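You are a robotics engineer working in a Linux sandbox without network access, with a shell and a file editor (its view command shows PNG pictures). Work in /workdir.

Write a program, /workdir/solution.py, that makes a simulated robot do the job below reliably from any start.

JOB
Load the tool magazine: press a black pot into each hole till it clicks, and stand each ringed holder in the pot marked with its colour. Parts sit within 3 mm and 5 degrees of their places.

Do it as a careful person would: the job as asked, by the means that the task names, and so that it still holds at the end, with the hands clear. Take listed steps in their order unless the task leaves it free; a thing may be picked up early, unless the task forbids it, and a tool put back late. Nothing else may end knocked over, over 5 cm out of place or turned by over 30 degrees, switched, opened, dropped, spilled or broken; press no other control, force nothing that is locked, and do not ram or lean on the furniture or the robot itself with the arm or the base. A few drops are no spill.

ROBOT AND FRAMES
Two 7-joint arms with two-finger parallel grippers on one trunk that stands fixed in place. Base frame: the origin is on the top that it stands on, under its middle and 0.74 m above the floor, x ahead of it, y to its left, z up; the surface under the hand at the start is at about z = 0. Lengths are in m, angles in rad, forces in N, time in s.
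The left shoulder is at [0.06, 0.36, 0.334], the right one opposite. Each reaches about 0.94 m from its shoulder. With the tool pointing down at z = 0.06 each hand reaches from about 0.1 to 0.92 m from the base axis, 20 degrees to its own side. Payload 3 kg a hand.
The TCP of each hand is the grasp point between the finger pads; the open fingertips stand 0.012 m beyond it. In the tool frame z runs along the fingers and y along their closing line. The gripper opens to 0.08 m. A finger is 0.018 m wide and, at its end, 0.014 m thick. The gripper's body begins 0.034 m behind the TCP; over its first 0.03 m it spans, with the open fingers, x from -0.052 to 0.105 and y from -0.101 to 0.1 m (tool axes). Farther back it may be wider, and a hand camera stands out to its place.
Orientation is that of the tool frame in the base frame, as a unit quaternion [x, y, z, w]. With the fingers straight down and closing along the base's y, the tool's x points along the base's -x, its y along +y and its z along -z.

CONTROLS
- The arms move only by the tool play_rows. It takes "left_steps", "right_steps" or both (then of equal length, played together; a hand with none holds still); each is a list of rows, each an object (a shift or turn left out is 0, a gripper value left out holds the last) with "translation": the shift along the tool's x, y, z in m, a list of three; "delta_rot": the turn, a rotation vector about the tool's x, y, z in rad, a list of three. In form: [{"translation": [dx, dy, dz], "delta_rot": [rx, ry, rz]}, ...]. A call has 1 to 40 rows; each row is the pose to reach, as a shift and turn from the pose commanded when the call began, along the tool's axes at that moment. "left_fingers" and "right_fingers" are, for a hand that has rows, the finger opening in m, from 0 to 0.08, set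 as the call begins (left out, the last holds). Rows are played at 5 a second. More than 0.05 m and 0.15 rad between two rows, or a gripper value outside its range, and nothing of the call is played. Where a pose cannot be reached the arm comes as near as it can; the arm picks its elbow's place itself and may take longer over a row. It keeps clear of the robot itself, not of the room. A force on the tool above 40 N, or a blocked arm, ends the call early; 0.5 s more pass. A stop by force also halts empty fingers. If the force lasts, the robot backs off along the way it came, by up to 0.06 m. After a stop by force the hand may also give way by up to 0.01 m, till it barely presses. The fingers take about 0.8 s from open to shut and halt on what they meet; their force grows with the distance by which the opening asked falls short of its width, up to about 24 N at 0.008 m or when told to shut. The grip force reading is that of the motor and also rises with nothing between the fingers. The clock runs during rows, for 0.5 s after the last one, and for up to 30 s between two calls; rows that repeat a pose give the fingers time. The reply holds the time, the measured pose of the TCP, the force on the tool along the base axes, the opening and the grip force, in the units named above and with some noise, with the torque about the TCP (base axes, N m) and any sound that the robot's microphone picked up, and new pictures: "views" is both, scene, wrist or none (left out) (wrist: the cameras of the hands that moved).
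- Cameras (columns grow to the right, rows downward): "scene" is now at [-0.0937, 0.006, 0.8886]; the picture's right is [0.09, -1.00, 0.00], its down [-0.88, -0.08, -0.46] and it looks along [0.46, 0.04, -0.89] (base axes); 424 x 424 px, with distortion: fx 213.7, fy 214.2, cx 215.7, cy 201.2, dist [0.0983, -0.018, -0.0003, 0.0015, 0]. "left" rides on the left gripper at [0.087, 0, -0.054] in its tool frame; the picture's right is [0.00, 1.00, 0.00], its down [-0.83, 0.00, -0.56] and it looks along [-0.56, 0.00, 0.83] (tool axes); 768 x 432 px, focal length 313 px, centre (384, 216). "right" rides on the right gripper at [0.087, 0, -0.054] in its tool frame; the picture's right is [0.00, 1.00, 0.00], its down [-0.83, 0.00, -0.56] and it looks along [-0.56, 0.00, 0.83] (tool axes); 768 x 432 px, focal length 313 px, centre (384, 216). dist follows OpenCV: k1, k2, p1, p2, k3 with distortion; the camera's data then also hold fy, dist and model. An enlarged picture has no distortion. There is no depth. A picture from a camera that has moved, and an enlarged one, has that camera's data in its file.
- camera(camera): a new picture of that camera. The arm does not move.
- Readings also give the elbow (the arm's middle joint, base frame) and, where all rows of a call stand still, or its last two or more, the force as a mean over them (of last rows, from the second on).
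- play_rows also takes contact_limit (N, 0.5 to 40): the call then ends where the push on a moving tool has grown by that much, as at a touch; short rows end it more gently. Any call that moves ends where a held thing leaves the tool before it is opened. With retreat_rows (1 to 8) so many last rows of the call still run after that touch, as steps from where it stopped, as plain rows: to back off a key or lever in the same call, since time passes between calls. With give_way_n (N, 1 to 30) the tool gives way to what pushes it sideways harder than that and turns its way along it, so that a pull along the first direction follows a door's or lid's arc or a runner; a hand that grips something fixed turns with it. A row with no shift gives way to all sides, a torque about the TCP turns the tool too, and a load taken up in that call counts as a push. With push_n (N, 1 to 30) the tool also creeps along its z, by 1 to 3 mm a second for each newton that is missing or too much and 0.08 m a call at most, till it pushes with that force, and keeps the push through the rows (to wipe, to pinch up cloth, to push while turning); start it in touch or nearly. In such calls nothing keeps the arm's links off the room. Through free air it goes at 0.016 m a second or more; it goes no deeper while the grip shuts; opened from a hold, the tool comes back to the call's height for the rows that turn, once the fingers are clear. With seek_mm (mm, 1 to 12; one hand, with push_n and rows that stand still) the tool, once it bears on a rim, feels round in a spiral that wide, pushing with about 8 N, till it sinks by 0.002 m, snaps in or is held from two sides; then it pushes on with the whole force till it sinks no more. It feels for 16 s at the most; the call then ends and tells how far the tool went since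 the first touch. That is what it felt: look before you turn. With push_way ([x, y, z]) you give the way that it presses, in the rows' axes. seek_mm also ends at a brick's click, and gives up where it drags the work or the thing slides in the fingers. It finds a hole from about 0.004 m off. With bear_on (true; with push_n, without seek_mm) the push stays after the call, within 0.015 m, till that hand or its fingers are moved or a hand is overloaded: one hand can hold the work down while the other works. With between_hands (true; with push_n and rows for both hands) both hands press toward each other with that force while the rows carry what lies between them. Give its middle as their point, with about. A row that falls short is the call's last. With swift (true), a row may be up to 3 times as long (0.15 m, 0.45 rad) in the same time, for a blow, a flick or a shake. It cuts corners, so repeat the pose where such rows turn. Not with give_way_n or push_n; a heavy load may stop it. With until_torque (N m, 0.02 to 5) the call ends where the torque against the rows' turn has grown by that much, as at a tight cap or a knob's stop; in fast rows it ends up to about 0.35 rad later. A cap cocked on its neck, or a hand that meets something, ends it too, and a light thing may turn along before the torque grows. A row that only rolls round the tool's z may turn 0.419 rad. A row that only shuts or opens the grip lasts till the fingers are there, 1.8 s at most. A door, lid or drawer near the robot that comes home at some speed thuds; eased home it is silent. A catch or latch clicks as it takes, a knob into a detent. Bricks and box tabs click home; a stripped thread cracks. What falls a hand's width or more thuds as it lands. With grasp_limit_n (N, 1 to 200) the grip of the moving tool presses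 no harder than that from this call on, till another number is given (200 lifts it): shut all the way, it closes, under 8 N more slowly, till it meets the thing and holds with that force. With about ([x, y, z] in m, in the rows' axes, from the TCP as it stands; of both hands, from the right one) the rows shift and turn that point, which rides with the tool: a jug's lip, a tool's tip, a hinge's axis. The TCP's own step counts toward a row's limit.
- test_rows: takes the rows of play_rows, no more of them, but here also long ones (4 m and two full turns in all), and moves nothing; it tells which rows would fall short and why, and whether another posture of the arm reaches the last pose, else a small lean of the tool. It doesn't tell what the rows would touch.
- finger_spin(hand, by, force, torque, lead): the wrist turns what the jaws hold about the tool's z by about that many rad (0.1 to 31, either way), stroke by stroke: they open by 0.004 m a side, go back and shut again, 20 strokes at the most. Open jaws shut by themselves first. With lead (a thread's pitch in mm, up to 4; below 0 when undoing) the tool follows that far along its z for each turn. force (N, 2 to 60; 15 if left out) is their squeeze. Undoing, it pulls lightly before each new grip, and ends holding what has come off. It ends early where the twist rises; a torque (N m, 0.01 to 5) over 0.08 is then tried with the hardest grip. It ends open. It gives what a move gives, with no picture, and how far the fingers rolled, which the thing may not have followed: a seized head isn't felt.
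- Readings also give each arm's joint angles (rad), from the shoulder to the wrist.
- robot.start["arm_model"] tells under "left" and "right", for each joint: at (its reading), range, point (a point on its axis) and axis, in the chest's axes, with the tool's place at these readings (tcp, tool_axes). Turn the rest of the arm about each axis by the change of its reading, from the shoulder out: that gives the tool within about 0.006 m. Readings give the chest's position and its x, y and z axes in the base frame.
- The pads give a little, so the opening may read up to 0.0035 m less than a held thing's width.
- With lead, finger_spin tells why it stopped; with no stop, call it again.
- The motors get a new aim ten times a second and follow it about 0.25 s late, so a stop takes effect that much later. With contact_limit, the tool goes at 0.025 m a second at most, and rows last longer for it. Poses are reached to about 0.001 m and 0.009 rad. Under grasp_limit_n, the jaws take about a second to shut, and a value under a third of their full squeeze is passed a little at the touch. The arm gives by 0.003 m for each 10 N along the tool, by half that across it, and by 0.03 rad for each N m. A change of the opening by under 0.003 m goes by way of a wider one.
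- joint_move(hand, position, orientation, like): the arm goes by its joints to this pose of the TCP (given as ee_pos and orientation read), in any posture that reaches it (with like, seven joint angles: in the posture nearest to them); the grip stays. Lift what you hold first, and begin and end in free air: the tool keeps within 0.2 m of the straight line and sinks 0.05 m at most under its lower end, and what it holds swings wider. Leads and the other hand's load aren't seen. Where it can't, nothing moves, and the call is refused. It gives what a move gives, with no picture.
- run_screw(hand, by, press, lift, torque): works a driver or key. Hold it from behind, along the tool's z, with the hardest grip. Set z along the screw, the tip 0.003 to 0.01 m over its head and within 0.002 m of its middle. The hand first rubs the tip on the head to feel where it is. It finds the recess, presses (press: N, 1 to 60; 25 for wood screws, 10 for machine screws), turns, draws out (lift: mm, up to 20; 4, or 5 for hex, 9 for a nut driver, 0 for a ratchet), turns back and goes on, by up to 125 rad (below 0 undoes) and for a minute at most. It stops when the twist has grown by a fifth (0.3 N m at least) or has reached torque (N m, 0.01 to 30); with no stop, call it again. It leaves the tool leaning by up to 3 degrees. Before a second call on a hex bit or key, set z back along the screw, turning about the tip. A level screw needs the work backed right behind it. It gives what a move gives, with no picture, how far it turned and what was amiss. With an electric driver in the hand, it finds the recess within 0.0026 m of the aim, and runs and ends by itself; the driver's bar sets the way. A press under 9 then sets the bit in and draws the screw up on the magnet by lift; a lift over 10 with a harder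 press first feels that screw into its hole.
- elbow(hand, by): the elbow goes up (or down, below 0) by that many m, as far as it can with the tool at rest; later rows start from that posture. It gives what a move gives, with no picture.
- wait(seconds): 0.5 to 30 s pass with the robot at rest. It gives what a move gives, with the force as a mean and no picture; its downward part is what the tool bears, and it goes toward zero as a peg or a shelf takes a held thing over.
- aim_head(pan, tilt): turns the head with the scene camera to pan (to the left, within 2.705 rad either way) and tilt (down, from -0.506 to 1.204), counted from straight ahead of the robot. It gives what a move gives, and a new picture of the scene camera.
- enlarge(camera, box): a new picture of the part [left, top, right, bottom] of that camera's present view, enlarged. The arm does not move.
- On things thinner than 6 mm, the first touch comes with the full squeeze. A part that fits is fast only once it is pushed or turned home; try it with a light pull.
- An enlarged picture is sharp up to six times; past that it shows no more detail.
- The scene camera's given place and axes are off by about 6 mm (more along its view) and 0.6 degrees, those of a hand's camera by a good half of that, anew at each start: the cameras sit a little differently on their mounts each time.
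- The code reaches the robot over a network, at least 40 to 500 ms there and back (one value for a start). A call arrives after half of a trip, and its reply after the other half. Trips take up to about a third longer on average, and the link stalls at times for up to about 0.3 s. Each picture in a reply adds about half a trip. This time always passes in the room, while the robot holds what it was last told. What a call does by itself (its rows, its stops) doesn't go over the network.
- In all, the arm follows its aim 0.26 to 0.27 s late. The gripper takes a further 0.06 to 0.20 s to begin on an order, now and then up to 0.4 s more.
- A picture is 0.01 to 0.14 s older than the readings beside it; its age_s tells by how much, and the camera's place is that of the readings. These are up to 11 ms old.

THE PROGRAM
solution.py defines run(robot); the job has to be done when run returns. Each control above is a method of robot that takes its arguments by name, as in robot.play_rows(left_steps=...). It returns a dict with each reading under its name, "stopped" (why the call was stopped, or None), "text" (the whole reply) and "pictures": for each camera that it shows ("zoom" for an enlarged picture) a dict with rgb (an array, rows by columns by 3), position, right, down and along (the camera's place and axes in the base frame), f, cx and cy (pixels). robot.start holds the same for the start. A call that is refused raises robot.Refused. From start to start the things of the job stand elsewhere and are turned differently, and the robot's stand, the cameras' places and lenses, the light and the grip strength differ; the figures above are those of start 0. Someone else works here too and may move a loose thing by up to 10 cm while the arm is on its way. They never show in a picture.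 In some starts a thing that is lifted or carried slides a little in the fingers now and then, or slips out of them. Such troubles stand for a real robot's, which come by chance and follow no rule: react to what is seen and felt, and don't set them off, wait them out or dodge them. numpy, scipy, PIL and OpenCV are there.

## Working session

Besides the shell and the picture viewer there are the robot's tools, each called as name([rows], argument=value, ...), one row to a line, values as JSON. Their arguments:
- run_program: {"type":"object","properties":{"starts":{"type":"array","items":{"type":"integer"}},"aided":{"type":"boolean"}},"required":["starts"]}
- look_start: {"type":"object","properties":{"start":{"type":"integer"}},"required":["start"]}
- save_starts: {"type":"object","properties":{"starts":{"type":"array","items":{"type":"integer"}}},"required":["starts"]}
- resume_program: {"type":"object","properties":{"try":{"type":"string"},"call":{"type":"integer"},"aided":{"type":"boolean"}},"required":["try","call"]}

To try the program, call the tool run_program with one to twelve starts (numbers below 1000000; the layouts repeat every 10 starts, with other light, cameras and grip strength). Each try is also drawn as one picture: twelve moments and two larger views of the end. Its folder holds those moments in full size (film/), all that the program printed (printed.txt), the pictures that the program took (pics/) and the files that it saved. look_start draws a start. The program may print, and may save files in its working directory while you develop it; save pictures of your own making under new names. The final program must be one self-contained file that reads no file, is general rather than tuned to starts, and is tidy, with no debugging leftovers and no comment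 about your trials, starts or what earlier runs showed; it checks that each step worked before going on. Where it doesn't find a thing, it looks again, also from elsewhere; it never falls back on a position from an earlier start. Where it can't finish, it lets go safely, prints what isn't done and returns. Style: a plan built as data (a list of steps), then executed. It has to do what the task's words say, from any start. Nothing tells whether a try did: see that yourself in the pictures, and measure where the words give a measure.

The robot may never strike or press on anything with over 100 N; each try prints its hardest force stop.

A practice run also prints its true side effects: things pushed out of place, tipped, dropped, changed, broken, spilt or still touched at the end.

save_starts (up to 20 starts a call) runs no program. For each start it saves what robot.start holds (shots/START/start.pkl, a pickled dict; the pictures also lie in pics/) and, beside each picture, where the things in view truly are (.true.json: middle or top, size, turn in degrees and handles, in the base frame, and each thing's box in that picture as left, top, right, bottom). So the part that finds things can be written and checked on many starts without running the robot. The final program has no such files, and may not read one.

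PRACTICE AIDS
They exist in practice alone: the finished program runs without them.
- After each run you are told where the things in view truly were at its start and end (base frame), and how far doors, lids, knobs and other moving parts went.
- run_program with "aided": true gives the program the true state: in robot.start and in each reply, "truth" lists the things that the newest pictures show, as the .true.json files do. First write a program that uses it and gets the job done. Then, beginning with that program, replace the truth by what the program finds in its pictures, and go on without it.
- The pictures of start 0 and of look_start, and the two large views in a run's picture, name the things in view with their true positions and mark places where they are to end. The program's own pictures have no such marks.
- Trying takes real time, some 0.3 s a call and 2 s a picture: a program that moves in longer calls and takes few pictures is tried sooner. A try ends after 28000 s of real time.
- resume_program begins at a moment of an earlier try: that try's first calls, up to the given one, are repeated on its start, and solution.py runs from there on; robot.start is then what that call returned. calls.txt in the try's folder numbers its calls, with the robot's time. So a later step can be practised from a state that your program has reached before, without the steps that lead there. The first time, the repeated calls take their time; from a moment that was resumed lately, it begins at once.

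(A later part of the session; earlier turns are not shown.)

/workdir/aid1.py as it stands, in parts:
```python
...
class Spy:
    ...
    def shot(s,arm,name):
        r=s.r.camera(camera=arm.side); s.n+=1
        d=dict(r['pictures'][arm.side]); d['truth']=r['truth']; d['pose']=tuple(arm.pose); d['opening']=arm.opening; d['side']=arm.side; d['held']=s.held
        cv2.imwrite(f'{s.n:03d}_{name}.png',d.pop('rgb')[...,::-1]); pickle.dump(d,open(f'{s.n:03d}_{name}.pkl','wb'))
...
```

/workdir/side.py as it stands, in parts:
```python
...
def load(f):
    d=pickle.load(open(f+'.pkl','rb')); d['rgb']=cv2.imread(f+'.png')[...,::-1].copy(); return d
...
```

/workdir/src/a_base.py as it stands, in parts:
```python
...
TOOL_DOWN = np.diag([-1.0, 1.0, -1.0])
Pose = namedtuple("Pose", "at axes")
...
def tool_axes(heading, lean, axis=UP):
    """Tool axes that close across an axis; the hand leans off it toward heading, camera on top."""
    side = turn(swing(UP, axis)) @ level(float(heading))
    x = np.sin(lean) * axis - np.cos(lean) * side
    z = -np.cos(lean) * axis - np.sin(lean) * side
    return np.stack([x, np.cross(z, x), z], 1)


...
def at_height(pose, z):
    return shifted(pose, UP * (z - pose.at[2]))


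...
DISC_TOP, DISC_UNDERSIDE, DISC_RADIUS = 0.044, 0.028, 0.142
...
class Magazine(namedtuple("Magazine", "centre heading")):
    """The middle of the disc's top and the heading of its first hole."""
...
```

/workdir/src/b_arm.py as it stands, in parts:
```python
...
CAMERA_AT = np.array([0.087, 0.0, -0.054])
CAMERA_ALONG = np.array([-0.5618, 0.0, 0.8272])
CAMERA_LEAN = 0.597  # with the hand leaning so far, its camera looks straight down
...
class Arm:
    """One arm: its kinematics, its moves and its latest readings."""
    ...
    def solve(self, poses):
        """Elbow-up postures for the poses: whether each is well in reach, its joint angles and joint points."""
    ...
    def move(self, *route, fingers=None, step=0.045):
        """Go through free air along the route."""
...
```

```bash
cd /workdir && cat src/c_view.py
```

```text
# ---------------------------------------------------------------------------- pictures

PAINTS = np.array([(205, 50, 45), (85, 205, 190), (240, 215, 40), (130, 60, 165), (55, 160, 65),
                   (240, 130, 35), (45, 80, 195), (235, 165, 190), (225, 222, 216)], np.float32)


class Camera:
    """What has been learnt about a hand camera: its mounting error and how it shows the paints."""

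    def __init__(self):
        self.mount = np.zeros(7)  # shift, turn and change of focal length
        self.paints = PAINTS


class View:
    """One picture of a hand camera."""

    def __init__(self, picture, camera, pose, opening):
        self.rgb, self.camera = picture["rgb"].astype(np.float32), camera
        left, _, right = np.linalg.svd(np.stack([picture[k] for k in ("right", "down", "along")], 1))
        self.given = Pose(np.array(picture["position"], float), left @ right), picture["f"]
        self.centre = np.array([picture["cx"], picture["cy"]]) - 0.5
        self.remount(camera.mount)
        hidden = np.zeros(self.rgb.shape[:2], np.uint8)
        for middle, half in list(zip(*hand_boxes(opening)))[-6:]:
            fill_hull(hidden, self.project(pose.at + (middle + (half + 0.0012) * CORNERS) @ pose.axes.T), 1)
        self.clear = 1 - hidden.astype(np.float32)
        self.masks = {}

    def remount(self, mount):
        (at, axes), focal = self.given
        self.at, self.axes, self.focal = at + axes @ mount[:3], axes @ turn(mount[3:6]), focal * (1 + mount[6])

    def project(self, points):
        local = (points - self.at) @ self.axes
        return np.clip(self.centre + self.focal * local[..., :2] / np.maximum(local[..., 2:], 0.005), -9e3, 9e3)

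    def ray(self, pixel):
        return unit(self.axes @ np.r_[(np.asarray(pixel) - self.centre) / self.focal, 1])

    def on_level(self, pixel, z):
        ray = self.ray(pixel)
        return self.at + ray * (z - self.at[2]) / min(ray[2], -0.05)

    def scale(self, point):
        """Pixels for a metre at this point."""
        return self.focal / np.maximum((point - self.at) @ self.axes[:, 2], 0.02)

    def shows(self, points):
        return sample(self.clear, self.project(points)) > 0.99

    def mask(self, shape):
        """How much each pixel looks like a pot, or like this holder's ring."""
        if shape.name not in self.masks:
            self.masks[shape.name] = self.clear * likeness(cv2.GaussianBlur(self.rgb, (0, 0), 0.8), shape, self.camera)
        return self.masks[shape.name]


def fill_hull(image, pixels, value):
    cv2.fillConvexPoly(image, cv2.convexHull(np.round(pixels * 8).astype(np.int32)), value, shift=3)


def sample(image, pixels):
    """The image's values at these pixels; 0 outside it."""
    grid = np.asarray(pixels, np.float32)
    grid = grid if grid.ndim == 3 else grid.reshape(1, -1, 2)
    return cv2.remap(image, grid, None, cv2.INTER_LINEAR).reshape(pixels.shape[:-1] + image.shape[2:])


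def table_grid(z, cell):
    """Points on a level plane over all that the arms can reach; rows run along x, columns along y."""
    x, y = np.meshgrid(np.arange(0.08, 0.86, cell), np.arange(-0.70, 0.80, cell), indexing="ij")
    return np.stack([x, y, np.full_like(x, z)], -1)


def ramp(value, zero, one):
    return np.clip((value - zero) / (one - zero), 0, 1)


def tint(rgb, camera):
    """A colour's offset from grey, whatever its brightness, and its brightness against the white paint."""
    balanced = rgb / camera.paints[-1] + np.float32(0.03)
    return balanced / balanced.sum(-1, keepdims=True) - np.float32(1 / 3), balanced.max(-1)


def likeness(rgb, shape, camera):
    """From 0 to 1, how much colours look like a pot, or like the paint of this holder's ring."""
    hue, light = tint(rgb, camera)
    if shape is POT:
        return ramp(light, 0.46, 0.36) * ramp(norm(hue), 0.06, 0.035)
    paint, paint_light = tint(camera.paints[COLOURS.index(shape.name)], camera)
    if shape.name == "white":
        return ramp(light / paint_light, 0.58, 0.72) * ramp(norm(hue), 0.045, 0.03)
    strength = hue @ paint / (paint @ paint)
    off_hue = norm(hue - strength[..., None] * paint) / (0.03 + np.maximum(strength, 0) * norm(paint))
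    pale = shape.name in ("pink", "teal")
    return (ramp(strength, 0.55, 0.75) * ramp(off_hue, 0.30, 0.20) * ramp(strength, 2.6, 2.2)
            * ramp(light / paint_light, *((0.45, 0.58) if pale else (0.35, 0.5))))


def find_edges(view, pixels, normals, reach, weigh):
    """Search across expected edges; gives where the best edge is on each line and how strong it is.

    weigh(slope, inside, outside) rates each place from the change of colour and the colours on both sides.
    """
    steps = np.arange(-np.ceil(reach) - 2.5, np.ceil(reach) + 2.6, 0.5)
    lines = pixels[:, None] + steps[:, None] * normals[:, None]
    aside = normals[:, None, ::-1] * (1, -1)
    colours = sum(sample(view.rgb, lines + k * aside) for k in (-1, 0, 1)) / 3
    slope = 2 * gaussian_filter1d(colours, 1.8, axis=1, order=1)[:, 5:-5]
    clear = sample(view.clear, lines) > 0.99
    steps, size = steps[5:-5], norm(slope)
    crest = (size >= np.roll(size, 1, 1)) & (size > np.roll(size, -1, 1))
    strength = weigh(slope, colours[:, :-10], colours[:, 10:]) * crest * clear[:, :-10] * clear[:, 10:]
    best = 1 + (strength * np.exp(-(steps / reach) ** 2))[:, 1:-1].argmax(1)
    row = np.arange(len(pixels))
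    before, peak, after = (size[row, best + k] for k in (-1, 0, 1))
    offset = steps[best] + np.clip(0.25 * (after - before) / np.maximum(2 * peak - before - after, 1e-6), -0.5, 0.5)
    return pixels + offset[:, None] * normals, strength[row, best]


def edge_normals(view, points, tangents, outward):
    """The pixels of edge points and the unit normals there, turned to the outward side."""
    pixels = view.project(points)
    normals = unit(view.project(points + 1e-4 * tangents) - pixels)[:, ::-1] * (1, -1)
    flip = ((view.project(points + 1e-4 * outward) - pixels) * normals).sum(1) < 0
    return pixels, np.where(flip[:, None], -normals, normals)


def is_hidden(view, points, parts):
    """Which of the points lie behind one of the parts."""
    cover = np.zeros(view.clear.shape, np.uint8)
    for part in parts:
        if (part.middle - view.at) @ view.axes[:, 2] > 0.02:
            for rims in section_rims(part):
                fill_hull(cover, view.project(rims), 255)
    return sample(cv2.dilate(cover, np.ones((5, 5))), view.project(points)) > 0


def section_rims(part):
    """For each section of the part, points on its lower and upper rim."""
    circle = level(around(24)) @ turn(swing(UP, part.axis)).T
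    return [np.vstack([part.point(low) + first * circle, part.point(high) + last * circle])
            for low, high, first, last in part.shape.sections]


# ---------------------------------------------------------------------------- finding the magazine

def spot_magazine(view, cell=0.002):
    """Search a picture for the circle of colour dots; gives the magazine roughly, or None."""
    grid = table_grid(DISC_TOP, cell)
    flat = sample(view.rgb * view.clear[..., None], view.project(grid))
    radius = np.hypot(*np.mgrid[-10:11, -10:11]) * cell

    def mean_and_spread(zone):
        kernel = (zone / zone.sum()).astype(np.float32)
        mean = cv2.filter2D(flat, -1, kernel)
        return mean, np.sqrt(np.maximum(cv2.filter2D(flat ** 2, -1, kernel) - mean ** 2, 0).sum(2))

    inner, inner_spread = mean_and_spread(radius < DOT_RADIUS - 0.004)
    outer, outer_spread = mean_and_spread((radius > DOT_RADIUS + 0.003) & (radius < DOT_RADIUS + 0.007))
    dotness = norm(inner - outer) / (15 + 2 * inner_spread + outer_spread) * (inner.max(2) > outer.max(2))
    peaks = np.argwhere((dotness == cv2.dilate(dotness, np.ones((9, 9)))) & (dotness > 0.7))
    dots, nearby = grid[tuple(peaks.T)], cv2.dilate(dotness, np.ones((3, 3)))
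    spacing = 2 * DOT_CIRCLE * np.sin(np.pi / len(COLOURS))
    best, best_score = None, 4.5
    for a, b in product(dots, dots):
        if abs(norm(a - b) - spacing) < 0.005:
            centre = (a + b) / 2 + np.cross(UP, unit(b - a)) * DOT_CIRCLE * np.cos(np.pi / len(COLOURS))
            found = Magazine(centre, np.arctan2(*(a - centre)[1::-1]))
            score = np.minimum(sample(nearby, ((found.dots() - grid[0, 0]) / cell)[:, 1::-1]), 1.0).sum()
            if score > best_score:
                best, best_score = found, score
    if best is None:
        return None
    hues = tint(sample(inner, ((best.dots() - grid[0, 0]) / cell)[:, 1::-1]), view.camera)[0]
    paints = tint(view.camera.paints, view.camera)[0]
    first = np.argmin([np.minimum(norm(np.roll(hues, -k, 0) - paints), 0.2).sum() for k in range(len(COLOURS))])
    return Magazine(best.centre, wrap(best.heading + around(len(COLOURS))[first]))


def mark_edges():
    """Edge points of the dots and rim marks in the magazine's frame, their outward normals and their colours."""
    spokes, arc = level(around(20)), level(np.linspace(-0.17, 0.17, 6))
    points, normals = [[DOT_CIRCLE, 0, 0] + DOT_RADIUS * spokes, MARK_INSIDE * arc], [spokes, -arc]
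    for sign in (-1, 1):
        points.append(np.array([[0.0355], [0.037], [0.0385]]) * level(sign * MARK_ANGLE) + 0.1 * level(sign * MARK_ANGLE))
        normals.append(np.tile(level(sign * (MARK_ANGLE + np.pi / 2)), (3, 1)))
    points, normals = np.vstack(points) + UP * DOT_RISE, np.vstack(normals)
    turns = turn(around(len(COLOURS))[:, None] * UP)
    return (np.vstack([points @ t.T for t in turns]), np.vstack([normals @ t.T for t in turns]),
            np.repeat(COLOURS, len(points)))


def fit_magazine(views, magazine, parts=(), calibrate=False):
    """Fit the magazine, and with calibrate also the camera's mount, to the edges of its colour marks.

    Gives the magazine, the number of edge points that agree with it and the number that should be in sight.
    """
    camera = views[0].camera
    points, outward, names = mark_edges()
    start = np.r_[magazine.centre, magazine.heading, camera.mount if calibrate else []]
    doubt = np.array([0.02, 0.02, 0.001, 0.1] + calibrate * ([0.004] * 3 + [0.008] * 3 + [0.005]))
    state = start

    def errors(state):
        placed, rows = state[:3] + points @ turn(UP * state[3]).T, []
        for view, chosen, found, normals in matches:
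            if calibrate:
                view.remount(state[4:])
            rows.append(((view.project(placed[chosen]) - found) * normals).sum(1))
        return np.concatenate([*rows, (state - start) / doubt])

    for reach in (0.008, 0.004, 0.002):
        axes, matches, in_sight = turn(UP * state[3]), [], 0
        placed, out = state[:3] + points @ axes.T, outward @ axes.T
        for view in views:
            pixels, normals = edge_normals(view, placed, np.cross(UP, out), out)
            wide = np.abs(((view.project(placed - 0.008 * out) - pixels) * normals).sum(1)) > 4
            seen = wide & view.shows(placed + 0.004 * out) & view.shows(placed - 0.004 * out)
            seen &= ~is_hidden(view, placed, parts)
            in_sight += seen.sum()
            for name in np.unique(names[seen]):
                chosen = np.flatnonzero(seen & (names == name))
                found, strength = find_edges(view, pixels[chosen], normals[chosen],
                                             max(2.5, reach * view.scale(placed[chosen[0]])),
                                             paint_edge(HOLDERS[name], camera))
                good = strength > 2
                matches.append((view, chosen[good], found[good], normals[chosen[good]]))
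        fit = least_squares(errors, state, loss="soft_l1", f_scale=0.5, x_scale=1e-3, max_nfev=15)
        state = fit.x
    agree = (np.abs(errors(state)[:-len(state)]) < 1.5).sum()
    if calibrate:
        camera.mount = state[4:]
    return Magazine(state[:3], state[3]), agree, in_sight


def paint_edge(shape, camera):
    """Rates edges that have this holder's paint on their inner side only."""
    return lambda slope, inside, outside: (norm(slope) * likeness(inside, shape, camera)
                                           * (1 - 0.9 * likeness(outside, shape, camera)))


def read_paints(views, magazines):
    """The colours of the dots as the camera shows them."""
    inside = 0.005 * level(around(8))
    return np.median(np.hstack([sample(view.rgb, view.project(magazine.dots()[:, None] + inside))
                                for view, magazine in zip(views, magazines)]), axis=1)
```

```bash
cd /workdir && cat dv.py; echo ------; cat aid1.py; echo ------; cat t1.py; echo -----; cat mont.py; ls runs/008_start1 | head -100
```

```text
import glob,pickle,time,sys,os,json
exec(''.join(open(f).read() for f in sorted(glob.glob('/workdir/src/*.py'))))
np.set_printoptions(suppress=True,linewidth=200)
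def loadv(f,cam):
    d=pickle.load(open(f[:-4]+'.pkl','rb')); d['rgb']=cv2.imread(f[:-4]+'.png')[...,::-1]
    v=View(d,cam,Pose(*d['pose']),d['opening']); v.d=d; v.name=os.path.basename(f)[:-4]; return v
def calib(run,say=False):
    out={}
    for side in('left','right'):
        cam=Camera(); vs=[v for v in (loadv(f,cam) for f in sorted(glob.glob(run+'/*_cal.png'))) if v.d['side']==side]
        t=time.time(); ms=[spot_magazine(v) for v in vs]
        cam.paints=read_paints(vs,ms)
        m,a,n=fit_magazine(vs,ms[0],calibrate=True)
        if say: print(run,side,(m.centre*1000).round(1),np.degrees(m.heading).round(2),vs[0].d['truth'][0]['centre'],a,n,(cam.mount*1000).round(1),round(time.time()-t,2))
        out[side]=(cam,m)
    return out
------
import pickle,os
def truth_parts(tr):
    out=[]
    for t in tr[1:]:
        sh=POT if 'pot' in t['name'] else HOLDERS[t['name'].split('-')[0]]
        out.append((t,sh))
    return out
class Spy:
    def __init__(s,r): s.r=r; s.start=r.start; s.Refused=r.Refused; s.truth=r.start['truth']; s.n=0; s.held=None; s.off=None; s.tag=''
    def play_rows(s,**k):
        r=s.r.play_rows(**k); s.n+=1; old=s.truth; s.truth=r['truth']
        side='left' if 'left_steps' in k else 'right'
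        P=Pose(np.array(r[side+'_ee_pos']),Rotation.from_quat(r[side+'_orientation']).as_matrix())
        head=f"  #{s.n} t{r['time']} {s.tag}"
        for i,(a,b) in enumerate(zip(old,s.truth)):
            if i==s.held:
                off=(np.array(b['centre'])-P.at)@P.axes
                if s.off is not None and norm(off-s.off)>0.002: print(head,'SLID',b['name'],np.round((off-s.off)*1000),b['centre'],'tilt',b['tilt'],'op',r[side+'_opening'],'tcp',P.at.round(3))
                s.off=off
            elif norm(np.array(a['centre'])-b['centre'])>0.003: print(head,'MOVED',b['name'],a['centre'],b['centre'],b['tilt'],'tcp',P.at.round(3))
        if r.get('heard') and r['heard']!='snap' or r['stopped'] and 'as much as' not in r['stopped']: print(head,r.get('heard'),r['stopped'])
        return r
    def shot(s,arm,name):
        r=s.r.camera(camera=arm.side); s.n+=1
        d=dict(r['pictures'][arm.side]); d['truth']=r['truth']; d['pose']=tuple(arm.pose); d['opening']=arm.opening; d['side']=arm.side; d['held']=s.held
        cv2.imwrite(f'{s.n:03d}_{name}.png',d.pop('rgb')[...,::-1]); pickle.dump(d,open(f'{s.n:03d}_{name}.pkl','wb'))
def run(robot):
    spy=Spy(robot); arms={s:Arm(spy,s) for s in('left','right')}
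    def mag():
        t=spy.truth[0]; return Magazine(np.r_[t['centre'][:2],DISC_TOP],np.radians(t['yaw']-90))
    def part(i):
        t,sh=truth_parts(spy.truth)[i-1]
        return Part(sh,np.array(t['centre'])-UP*t['size'][2]/2,UP),t['tilt']
    def points(skip):
        o=0.05*(mag().centre[0]>0.46)
        B=np.array([[0.254+o-0.152*u,y+o,0.263*u] for u in np.linspace(0,1,20) for y in np.linspace(-0.153,0.266,25)])
        return np.vstack([mag().skin(),B]+[part(i)[0].skin() for i in range(1,len(spy.truth)) if i!=skip])
    def park(a): a.move(at_height(a.aim,max(0.25,a.aim.at[2])),Pose(np.array([0.45,0.48*a.outward,0.33]),TOOL_DOWN))
    def hold(p,g,h):
        A=tool_axes(h,g.lean,p.axis); return Pose(p.point(g.height)-A[:,2]*PAD_AHEAD,A)
    def best(a,p,g,pts):
        c=[hold(p,g,h) for h in around(36)]
        gap=np.minimum(a.gaps(c,g.width+0.016,pts),a.gaps([at_height(x,0.22) for x in c],0.05,pts))
        cost=[-min(x,0.015)*200+0.3*abs(a.attitude(y)[2]-a.attitude(a.aim)[2]) for x,y in zip(gap,c)]
        k=np.argmin(cost); return c[k] if gap[k]>0.004 else None
    for side,other in(('left','right'),('right','left')):
        a=arms[side]; park(arms[other]); spy.tag='survey'
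        for k,(x,y) in enumerate([(0.45,0.42),(0.58,0.25)]):
            a.move(Pose(np.array([x,y*a.outward+0.05,0.33]),tool_axes(0,CAMERA_LEAN))); spy.shot(a,'survey')
        for h,l,d in[(0,0.55,0.33),(-0.9,0,0.3),(1.3,0.3,0.3),(2.6,0,0.3)]:
            A=tool_axes(-a.outward*h,l); a.move(Pose(mag().centre-A@(CAMERA_AT+d*CAMERA_ALONG),A)); spy.shot(a,'cal')
    def transfer(a,i,hole):
        for attempt in range(3):
            p,tilt=part(i)
            if tilt>3: print('skip',p.shape.name,tilt); return False
            pts=points(i); seat=mag().seated(p.shape,hole)
            for g in sorted(p.shape.grips[:2],key=lambda g:g.cost):
                P,Q=best(a,p,g,pts),best(a,seat,g,pts[pts[:,2]>0.056])
                if P and Q: break
            else: print('no grasp',p.shape.name,P is None,Q is None); return False
            print(spy.n,p.shape.name,p.foot.round(3),'lean',round(np.degrees(g.lean)))
            try:
                spy.tag='approach'
                back=unit(UP-0.35*P.axes[:,2]); back/=back[2]
                over=shifted(P,back*(0.2-P.at[2]))
                a.move(over,fingers=g.width+0.016); spy.shot(a,'over_'+p.shape.name)
                spy.tag='approach2'
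                a.move(shifted(P,back*(0.055 if g.lean==0 else 0.1))); spy.shot(a,'near_'+p.shape.name)
                if norm(part(i)[0].foot-p.foot)>0.003: a.move(over); continue
                spy.tag='descend'
                a.move(P,step=0.02)
                spy.tag='close'; a.set_fingers(0); spy.held,spy.off=i,None; a.set_fingers(0); op=a.opening
                spy.tag='lift'
                z=P.at[2]-p.foot[2]+(0.075 if p.shape is POT else 0.18)
                load=p.seen_from(P)
                for rise in(0.075,0.1,0.14,0.18):
                    z=P.at[2]-p.foot[2]+rise
                    if a.gaps(a.between([at_height(P,z),at_height(Q,z)],0.02),op,pts,load).min()>0.006: break
                a.move(at_height(P,z),step=0.03); spy.shot(a,'hand_'+p.shape.name)
                spy.tag='carry'
                a.move(at_height(Q,z),step=0.03)
                spy.tag='lower'
                Q=shifted(Q,(a.pose.at-part(i)[0].foot)-(Q.at-seat.foot)) if norm((a.pose.at-part(i)[0].foot)-(Q.at-seat.foot))>0.0025 else Q
                a.settle(shifted(Q,UP*0.03)); spy.shot(a,'hole_'+p.shape.name)
                spy.tag='insert'; a.heard=[]
                a.feel(shifted(Q,-UP*0.005))
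                left=a.pose.at-Q.at
                print('   op',op,a.opening,'left',np.round(left*1000,1),a.heard,a.force,np.round(a.reply[a.side+'_joint angles'],2))
                if left[2]>0.005:
                    a.play([a.aim]*2,push_n=10,seek_mm=4,push_way=list(-UP@a.aim.axes)); print('   seek',np.round((a.pose.at-Q.at)*1000,1),a.heard)
                spy.tag='release'; spy.held=None
                a.set_fingers(op+0.012)
                back=unit(UP-0.35*Q.axes[:,2]); back/=back[2]
                a.move(shifted(Q,back*(0.2-Q.at[2]))); spy.shot(a,'after_'+p.shape.name)
                return True
            except Trouble as e:
                spy.held=None; spy.tag='trouble'; print('  trouble',str(e)[:60]); a.move(at_height(a.aim,max(0.22,a.aim.at[2])),fingers=0.08); spy.shot(a,'drop')
    done=[]
    for k,i in enumerate(range(10,16)):
        hole=[0,2,3,4,5,8][k]
        if transfer(arms['right'],i,hole): done.append(hole)
    park(arms['right'])
    for hole in done: transfer(arms['left'],hole+1,hole)
    park(arms['left'])
    print(' '*2500)
------
from dv import *
for run in sorted(glob.glob('runs/008*')):
    C=calib(run,True)
    for s in C: print(C[s][0].paints.astype(int).tolist())
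    L=[]
    for f in sorted(glob.glob(run+'/*_hole*.png')+glob.glob(run+'/*_after*.png')):
        side=pickle.load(open(f[:-4]+'.pkl','rb'))['side']; cam,m=C[side]; v=loadv(f,cam)
        m2,a,n=fit_magazine([v],m); L.append(np.r_[(m2.centre-m.centre)*1000,(m2.heading-m.heading)*105,a,a/max(n,1)])
    L=np.array(L); print(L.mean(0).round(2),L.std(0).round(2),L.min(0).round(2),L.max(0).round(2))
# geometry of the marks
cam,m=C['right']; v=loadv(sorted(glob.glob(run+'/*_cal.png'))[4],cam)
r=np.arange(0.04,0.15,0.0002); a=np.linspace(-0.35,0.35,351)
im=np.mean([sample(v.rgb,v.project(m.centre+r[:,None,None]*level(a+m.heading+k)[None])).max(2) for k in around(9)],0)
g=np.gradient(gaussian_filter1d(im[:,170:181].mean(1),3)); print([(round(r[i],4),round(g[i],1)) for i in range(1,len(r)-1) if abs(g[i])>2 and abs(g[i])>=max(abs(g[i-1]),abs(g[i+1]))])
g=np.gradient(gaussian_filter1d(im[475:495].mean(0),3)); print(a[g.argmax()],a[g.argmin()])
-----
import sys, numpy as np, cv2
# usage: mont.py out cols scale files...
out,cols,scale=sys.argv[1],int(sys.argv[2]),float(sys.argv[3])
ims=[]
for f in sys.argv[4:]:
    im=cv2.imread(f); im=cv2.resize(im,None,fx=scale,fy=scale,interpolation=cv2.INTER_AREA if scale<1 else cv2.INTER_CUBIC)
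    cv2.putText(im,f.split('/')[-1][:-4],(3,14),0,0.5,(0,255,255),1); ims.append(im)
H=max(i.shape[0] for i in ims);W=max(i.shape[1] for i in ims)
rows=(len(ims)+cols-1)//cols
M=np.zeros((rows*H,cols*W,3),np.uint8)
for k,im in enumerate(ims):
    M[k//cols*H:k//cols*H+im.shape[0],k%cols*W:k%cols*W+im.shape[1]]=im
cv2.imwrite(out,M)
003_survey.pkl
003_survey.png
005_survey.pkl
005_survey.png
007_cal.pkl
007_cal.png
009_cal.pkl
009_cal.png
011_cal.pkl
011_cal.png
013_cal.pkl
013_cal.png
016_survey.pkl
016_survey.png
018_survey.pkl
018_survey.png
020_cal.pkl
020_cal.png
022_cal.pkl
022_cal.png
024_cal.pkl
024_cal.png
026_cal.pkl
026_cal.png
028_over_pot.pkl
028_over_pot.png
030_near_pot.pkl
030_near_pot.png
035_hand_pot.pkl
035_hand_pot.png
040_hole_pot.pkl
040_hole_pot.png
044_after_pot.pkl
044_after_pot.png
046_over_pot.pkl
046_over_pot.png
048_near_pot.pkl
048_near_pot.png
053_hand_pot.pkl
053_hand_pot.png
058_hole_pot.pkl
058_hole_pot.png
062_after_pot.pkl
062_after_pot.png
064_over_pot.pkl
064_over_pot.png
066_near_pot.pkl
066_near_pot.png
071_hand_pot.pkl
071_hand_pot.png
075_hole_pot.pkl
075_hole_pot.png
079_after_pot.pkl
079_after_pot.png
081_over_pot.pkl
081_over_pot.png
083_near_pot.pkl
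083_near_pot.png
088_hand_pot.pkl
088_hand_pot.png
091_hole_pot.pkl
091_hole_pot.png
096_after_pot.pkl
096_after_pot.png
098_over_pot.pkl
098_over_pot.png
100_near_pot.pkl
100_near_pot.png
105_hand_pot.pkl
105_hand_pot.png
110_hole_pot.pkl
110_hole_pot.png
114_after_pot.pkl
114_after_pot.png
118_over_red.pkl
118_over_red.png
120_near_red.pkl
120_near_red.png
125_hand_red.pkl
125_hand_red.png
130_hole_red.pkl
130_hole_red.png
134_after_red.pkl
134_after_red.png
136_over_yellow.pkl
136_over_yellow.png
138_near_yellow.pkl
138_near_yellow.png
143_hand_yellow.pkl
143_hand_yellow.png
147_hole_yellow.pkl
147_hole_yellow.png
151_after_yellow.pkl
151_after_yellow.png
153_over_purple.pkl
153_over_purple.png
155_near_purple.pkl
155_near_purple.png
160_hand_purple.pkl
160_hand_purple.png
```

```bash
cd /workdir && python3 mont.py v/m1.png 2 1 runs/008_start6/003_survey.png runs/008_start6/005_survey.png runs/008_start6/016_survey.png runs/008_start6/018_survey.png runs/008_start3/003_survey.png runs/008_start0/003_survey.png; python3 mont.py v/m2.png 2 1 runs/008_start1/028_over_pot.png runs/008_start1/030_near_pot.png runs/008_start1/035_hand_pot.png runs/008_start1/040_hole_pot.png runs/008_start1/118_over_red.png runs/008_start1/120_near_red.png runs/008_start1/125_hand_red.png runs/008_start1/130_hole_red.png; python3 -c "
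import pickle
d=pickle.load(open('runs/008_start6/003_survey.pkl','rb'))
for t in d['truth']: print(t)
"
```

```text
{'name': 'tool magazine', 'centre': [0.495, 0.08, 0.025], 'size': [0.284, 0.284, 0.049], 'yaw': 90.0, 'tilt': 0, 'foot_top_z': [0.0, 0.049]}
{'name': 'red-ringed holder', 'centre': [0.284, 0.365, 0.057], 'size': [0.04, 0.04, 0.114], 'yaw': -7.0, 'tilt': 0, 'foot_top_z': [0.0, 0.114]}
{'name': 'teal-ringed holder', 'centre': [0.613, 0.302, 0.063], 'size': [0.04, 0.04, 0.114], 'yaw': 90.0, 'tilt': 0, 'foot_top_z': [0.006, 0.12]}
{'name': 'yellow-ringed holder', 'centre': [0.351, 0.381, 0.019], 'size': [0.04, 0.04, 0.105], 'yaw': -105.0, 'tilt': 93, 'foot_top_z': [-0.007, 0.045]}
{'name': 'purple-ringed holder', 'centre': [0.691, 0.286, 0.064], 'size': [0.04, 0.04, 0.128], 'yaw': -61.0, 'tilt': 0, 'foot_top_z': [0.0, 0.128]}
{'name': 'green-ringed holder', 'centre': [0.6, 0.503, 0.058], 'size': [0.04, 0.04, 0.116], 'yaw': -138.0, 'tilt': 0, 'foot_top_z': [0.0, 0.116]}
{'name': 'orange-ringed holder', 'centre': [0.362, 0.339, 0.056], 'size': [0.04, 0.04, 0.112], 'yaw': -26.0, 'tilt': 0, 'foot_top_z': [0.0, 0.112]}
{'name': 'blue-ringed holder', 'centre': [0.519, 0.525, 0.058], 'size': [0.04, 0.04, 0.116], 'yaw': -28.0, 'tilt': 0, 'foot_top_z': [0.0, 0.116]}
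{'name': 'pink-ringed holder', 'centre': [0.682, 0.145, 0.051], 'size': [0.04, 0.04, 0.102], 'yaw': -174.0, 'tilt': 0, 'foot_top_z': [0.0, 0.102]}
{'name': 'white-ringed holder', 'centre': [0.687, 0.493, 0.05], 'size': [0.04, 0.04, 0.1], 'yaw': -106.0, 'tilt': 0, 'foot_top_z': [0.0, 0.1]}
{'name': 'magazine pot', 'centre': [0.686, -0.163, 0.013], 'size': [0.048, 0.048, 0.026], 'yaw': 69.0, 'tilt': 0, 'foot_top_z': [0.0, 0.026]}
{'name': 'magazine pot', 'centre': [0.613, -0.19, 0.018], 'size': [0.048, 0.048, 0.026], 'yaw': 90.0, 'tilt': 0, 'foot_top_z': [0.005, 0.031]}
{'name': 'magazine pot', 'centre': [0.691, -0.018, 0.013], 'size': [0.048, 0.048, 0.026], 'yaw': 90.0, 'tilt': 0, 'foot_top_z': [0.0, 0.026]}
{'name': 'magazine pot', 'centre': [0.709, -0.302, 0.013], 'size': [0.048, 0.048, 0.026], 'yaw': 93.0, 'tilt': 0, 'foot_top_z': [0.0, 0.026]}
{'name': 'magazine pot', 'centre': [0.381, -0.25, 0.013], 'size': [0.048, 0.048, 0.026], 'yaw': 151.0, 'tilt': 0, 'foot_top_z': [0.0, 0.026]}
{'name': 'magazine pot', 'centre': [0.545, -0.122, 0.018], 'size': [0.048, 0.048, 0.026], 'yaw': 90.0, 'tilt': 0, 'foot_top_z': [0.005, 0.031]}
```

View /workdir/v/m1.png

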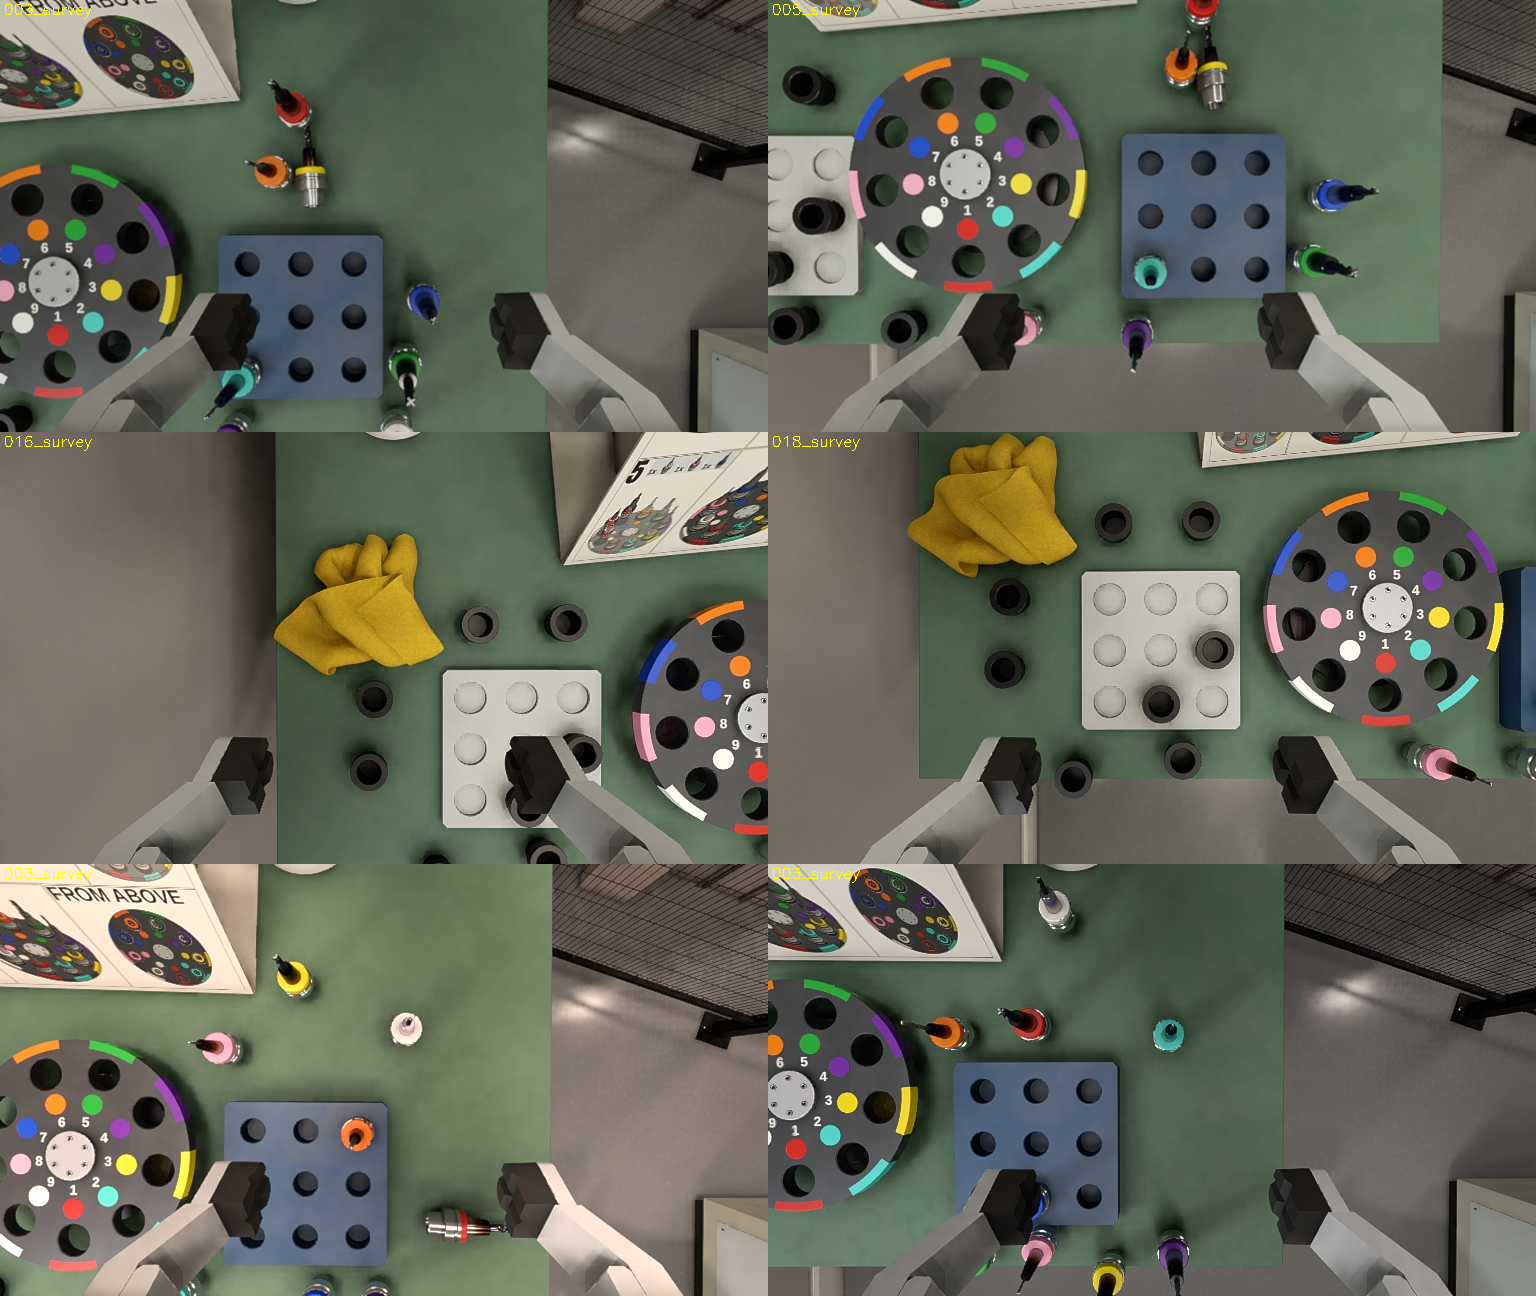

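View /workdir/v/m2.png

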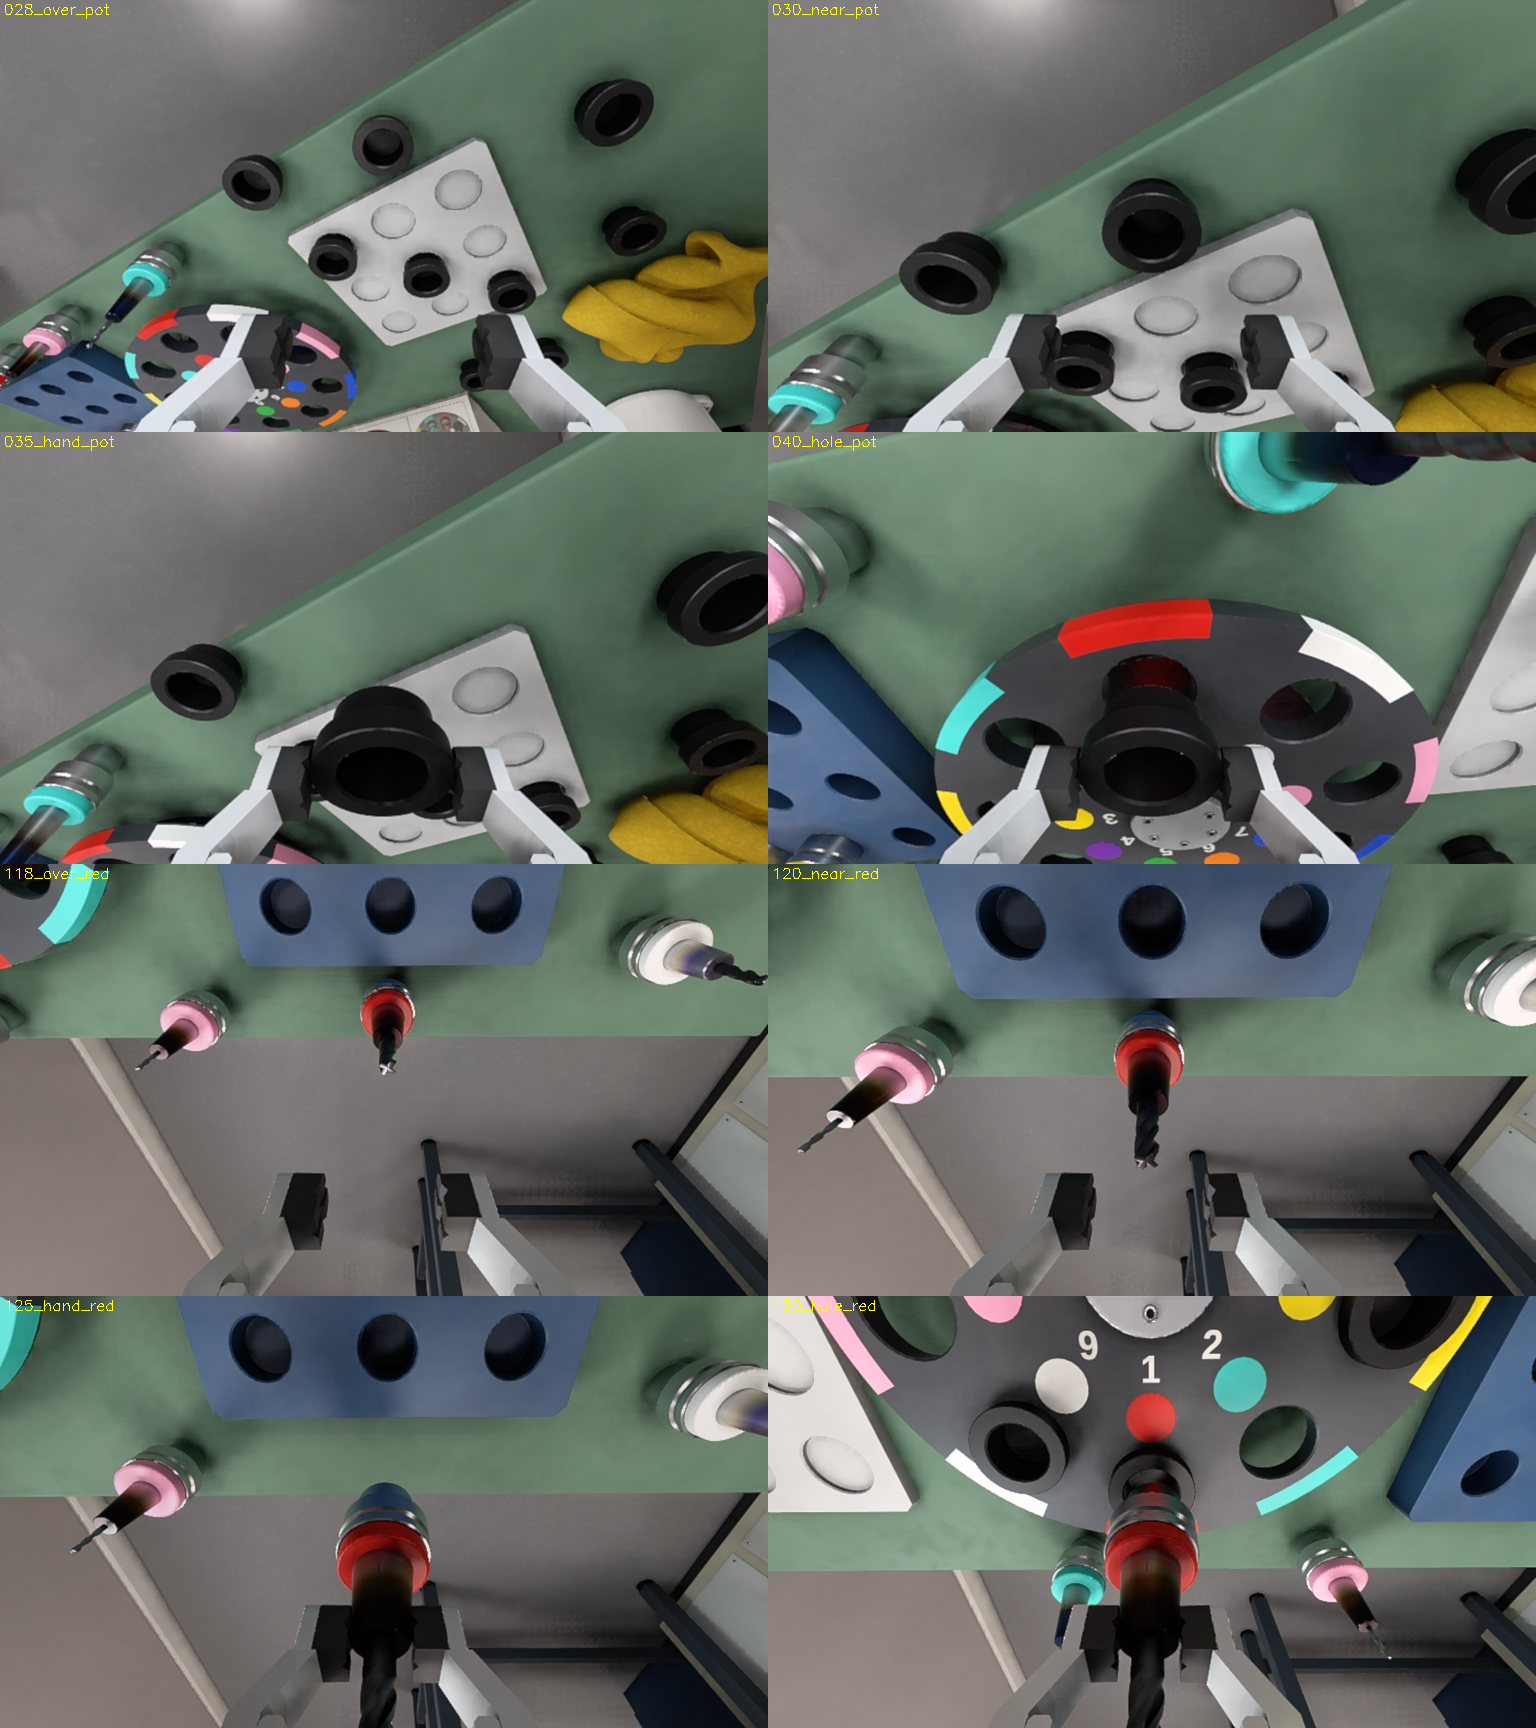

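```bash
cd /workdir && python3 - <<'E'
import re
s=open('aid1.py').read()
open('spy.py','w').write(s[:s.index('def run(robot)')])
E
cat > aid2.py <<'E'
def run(robot):
    spy=Spy(robot); arms={s:Arm(spy,s) for s in('left','right')}
    def mag():
        t=spy.truth[0]; return Magazine(np.r_[t['centre'][:2],DISC_TOP],np.radians(t['yaw']-90))
    def park(a): a.move(at_height(a.aim,0.33),Pose(np.array([0.45,0.48*a.outward,0.33]),TOOL_DOWN))
    for side,other in(('left','right'),('right','left')):
        a=arms[side]; park(arms[other]); spy.tag='survey'
        for k,(x,y,l) in enumerate([(0.40,0.47,CAMERA_LEAN),(0.65,0.47,0.3),(0.65,0.2,0.3),(0.46,0.22,CAMERA_LEAN)]):
            P=Pose(np.array([x,y*a.outward+0.05,0.31]),tool_axes(0,l)); print(a.solve([P])[0],a.solve([P])[1].round(2))
            a.move(P); spy.shot(a,'survey')
        for h,l,d in[(0,0.55,0.33),(-0.9,0,0.3),(1.3,0.3,0.3),(2.6,0,0.3)]:
            A=tool_axes(-a.outward*h,l); a.move(Pose(mag().centre-A@(CAMERA_AT+d*CAMERA_ALONG),A)); spy.shot(a,'cal')
    print(' '*2500)
E
cat src/a_base.py src/b_arm.py spy.py aid2.py > solution.py; python3 - <<'E'
exec(open('/workdir/dv.py').read())
class R: start=pickle.load(open('shots/1/start.pkl','rb'))
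for s in('left','right'):
    a=Arm(R,s)
    for k,(x,y,l) in enumerate([(0.40,0.47,CAMERA_LEAN),(0.65,0.47,0.3),(0.65,0.2,0.3),(0.46,0.22,CAMERA_LEAN)]):
        P=Pose(np.array([x,y*a.outward+0.05,0.31]),tool_axes(0,l)); print(a.solve([P])[0],a.solve([P])[1].round(2))
    print(a.limits.T)
E
```

```text
[ True] [[-0.34 -0.14  0.    2.25 -0.19  1.59 -0.29]]
[ True] [[-0.24  0.4   0.    1.54 -0.07  1.5  -0.23]]
[ True] [[0.17 0.36 0.   1.59 0.05 1.48 0.16]]
[ True] [[ 0.17 -0.02  0.    2.11  0.1   1.64  0.15]]
[[-2.86234 -1.72788 -2.86234  0.10472 -2.86234 -0.57596 -3.64774]
 [ 2.86234  1.72788  2.86234  3.03687  2.86234  3.12414  2.07694]]
[ True] [[-0.13 -0.2   0.    2.32 -0.07  1.61 -0.11]]
[ True] [[-0.09  0.34  0.    1.62 -0.03  1.48 -0.09]]
[ True] [[0.31 0.44 0.   1.47 0.09 1.51 0.29]]
[ True] [[0.35 0.06 0.   2.03 0.19 1.63 0.3 ]]
[[-2.86234 -1.72788 -2.86234  0.10472 -2.86234 -0.57596 -3.64774]
 [ 2.86234  1.72788  2.86234  3.03687  2.86234  3.12414  2.07694]]
```

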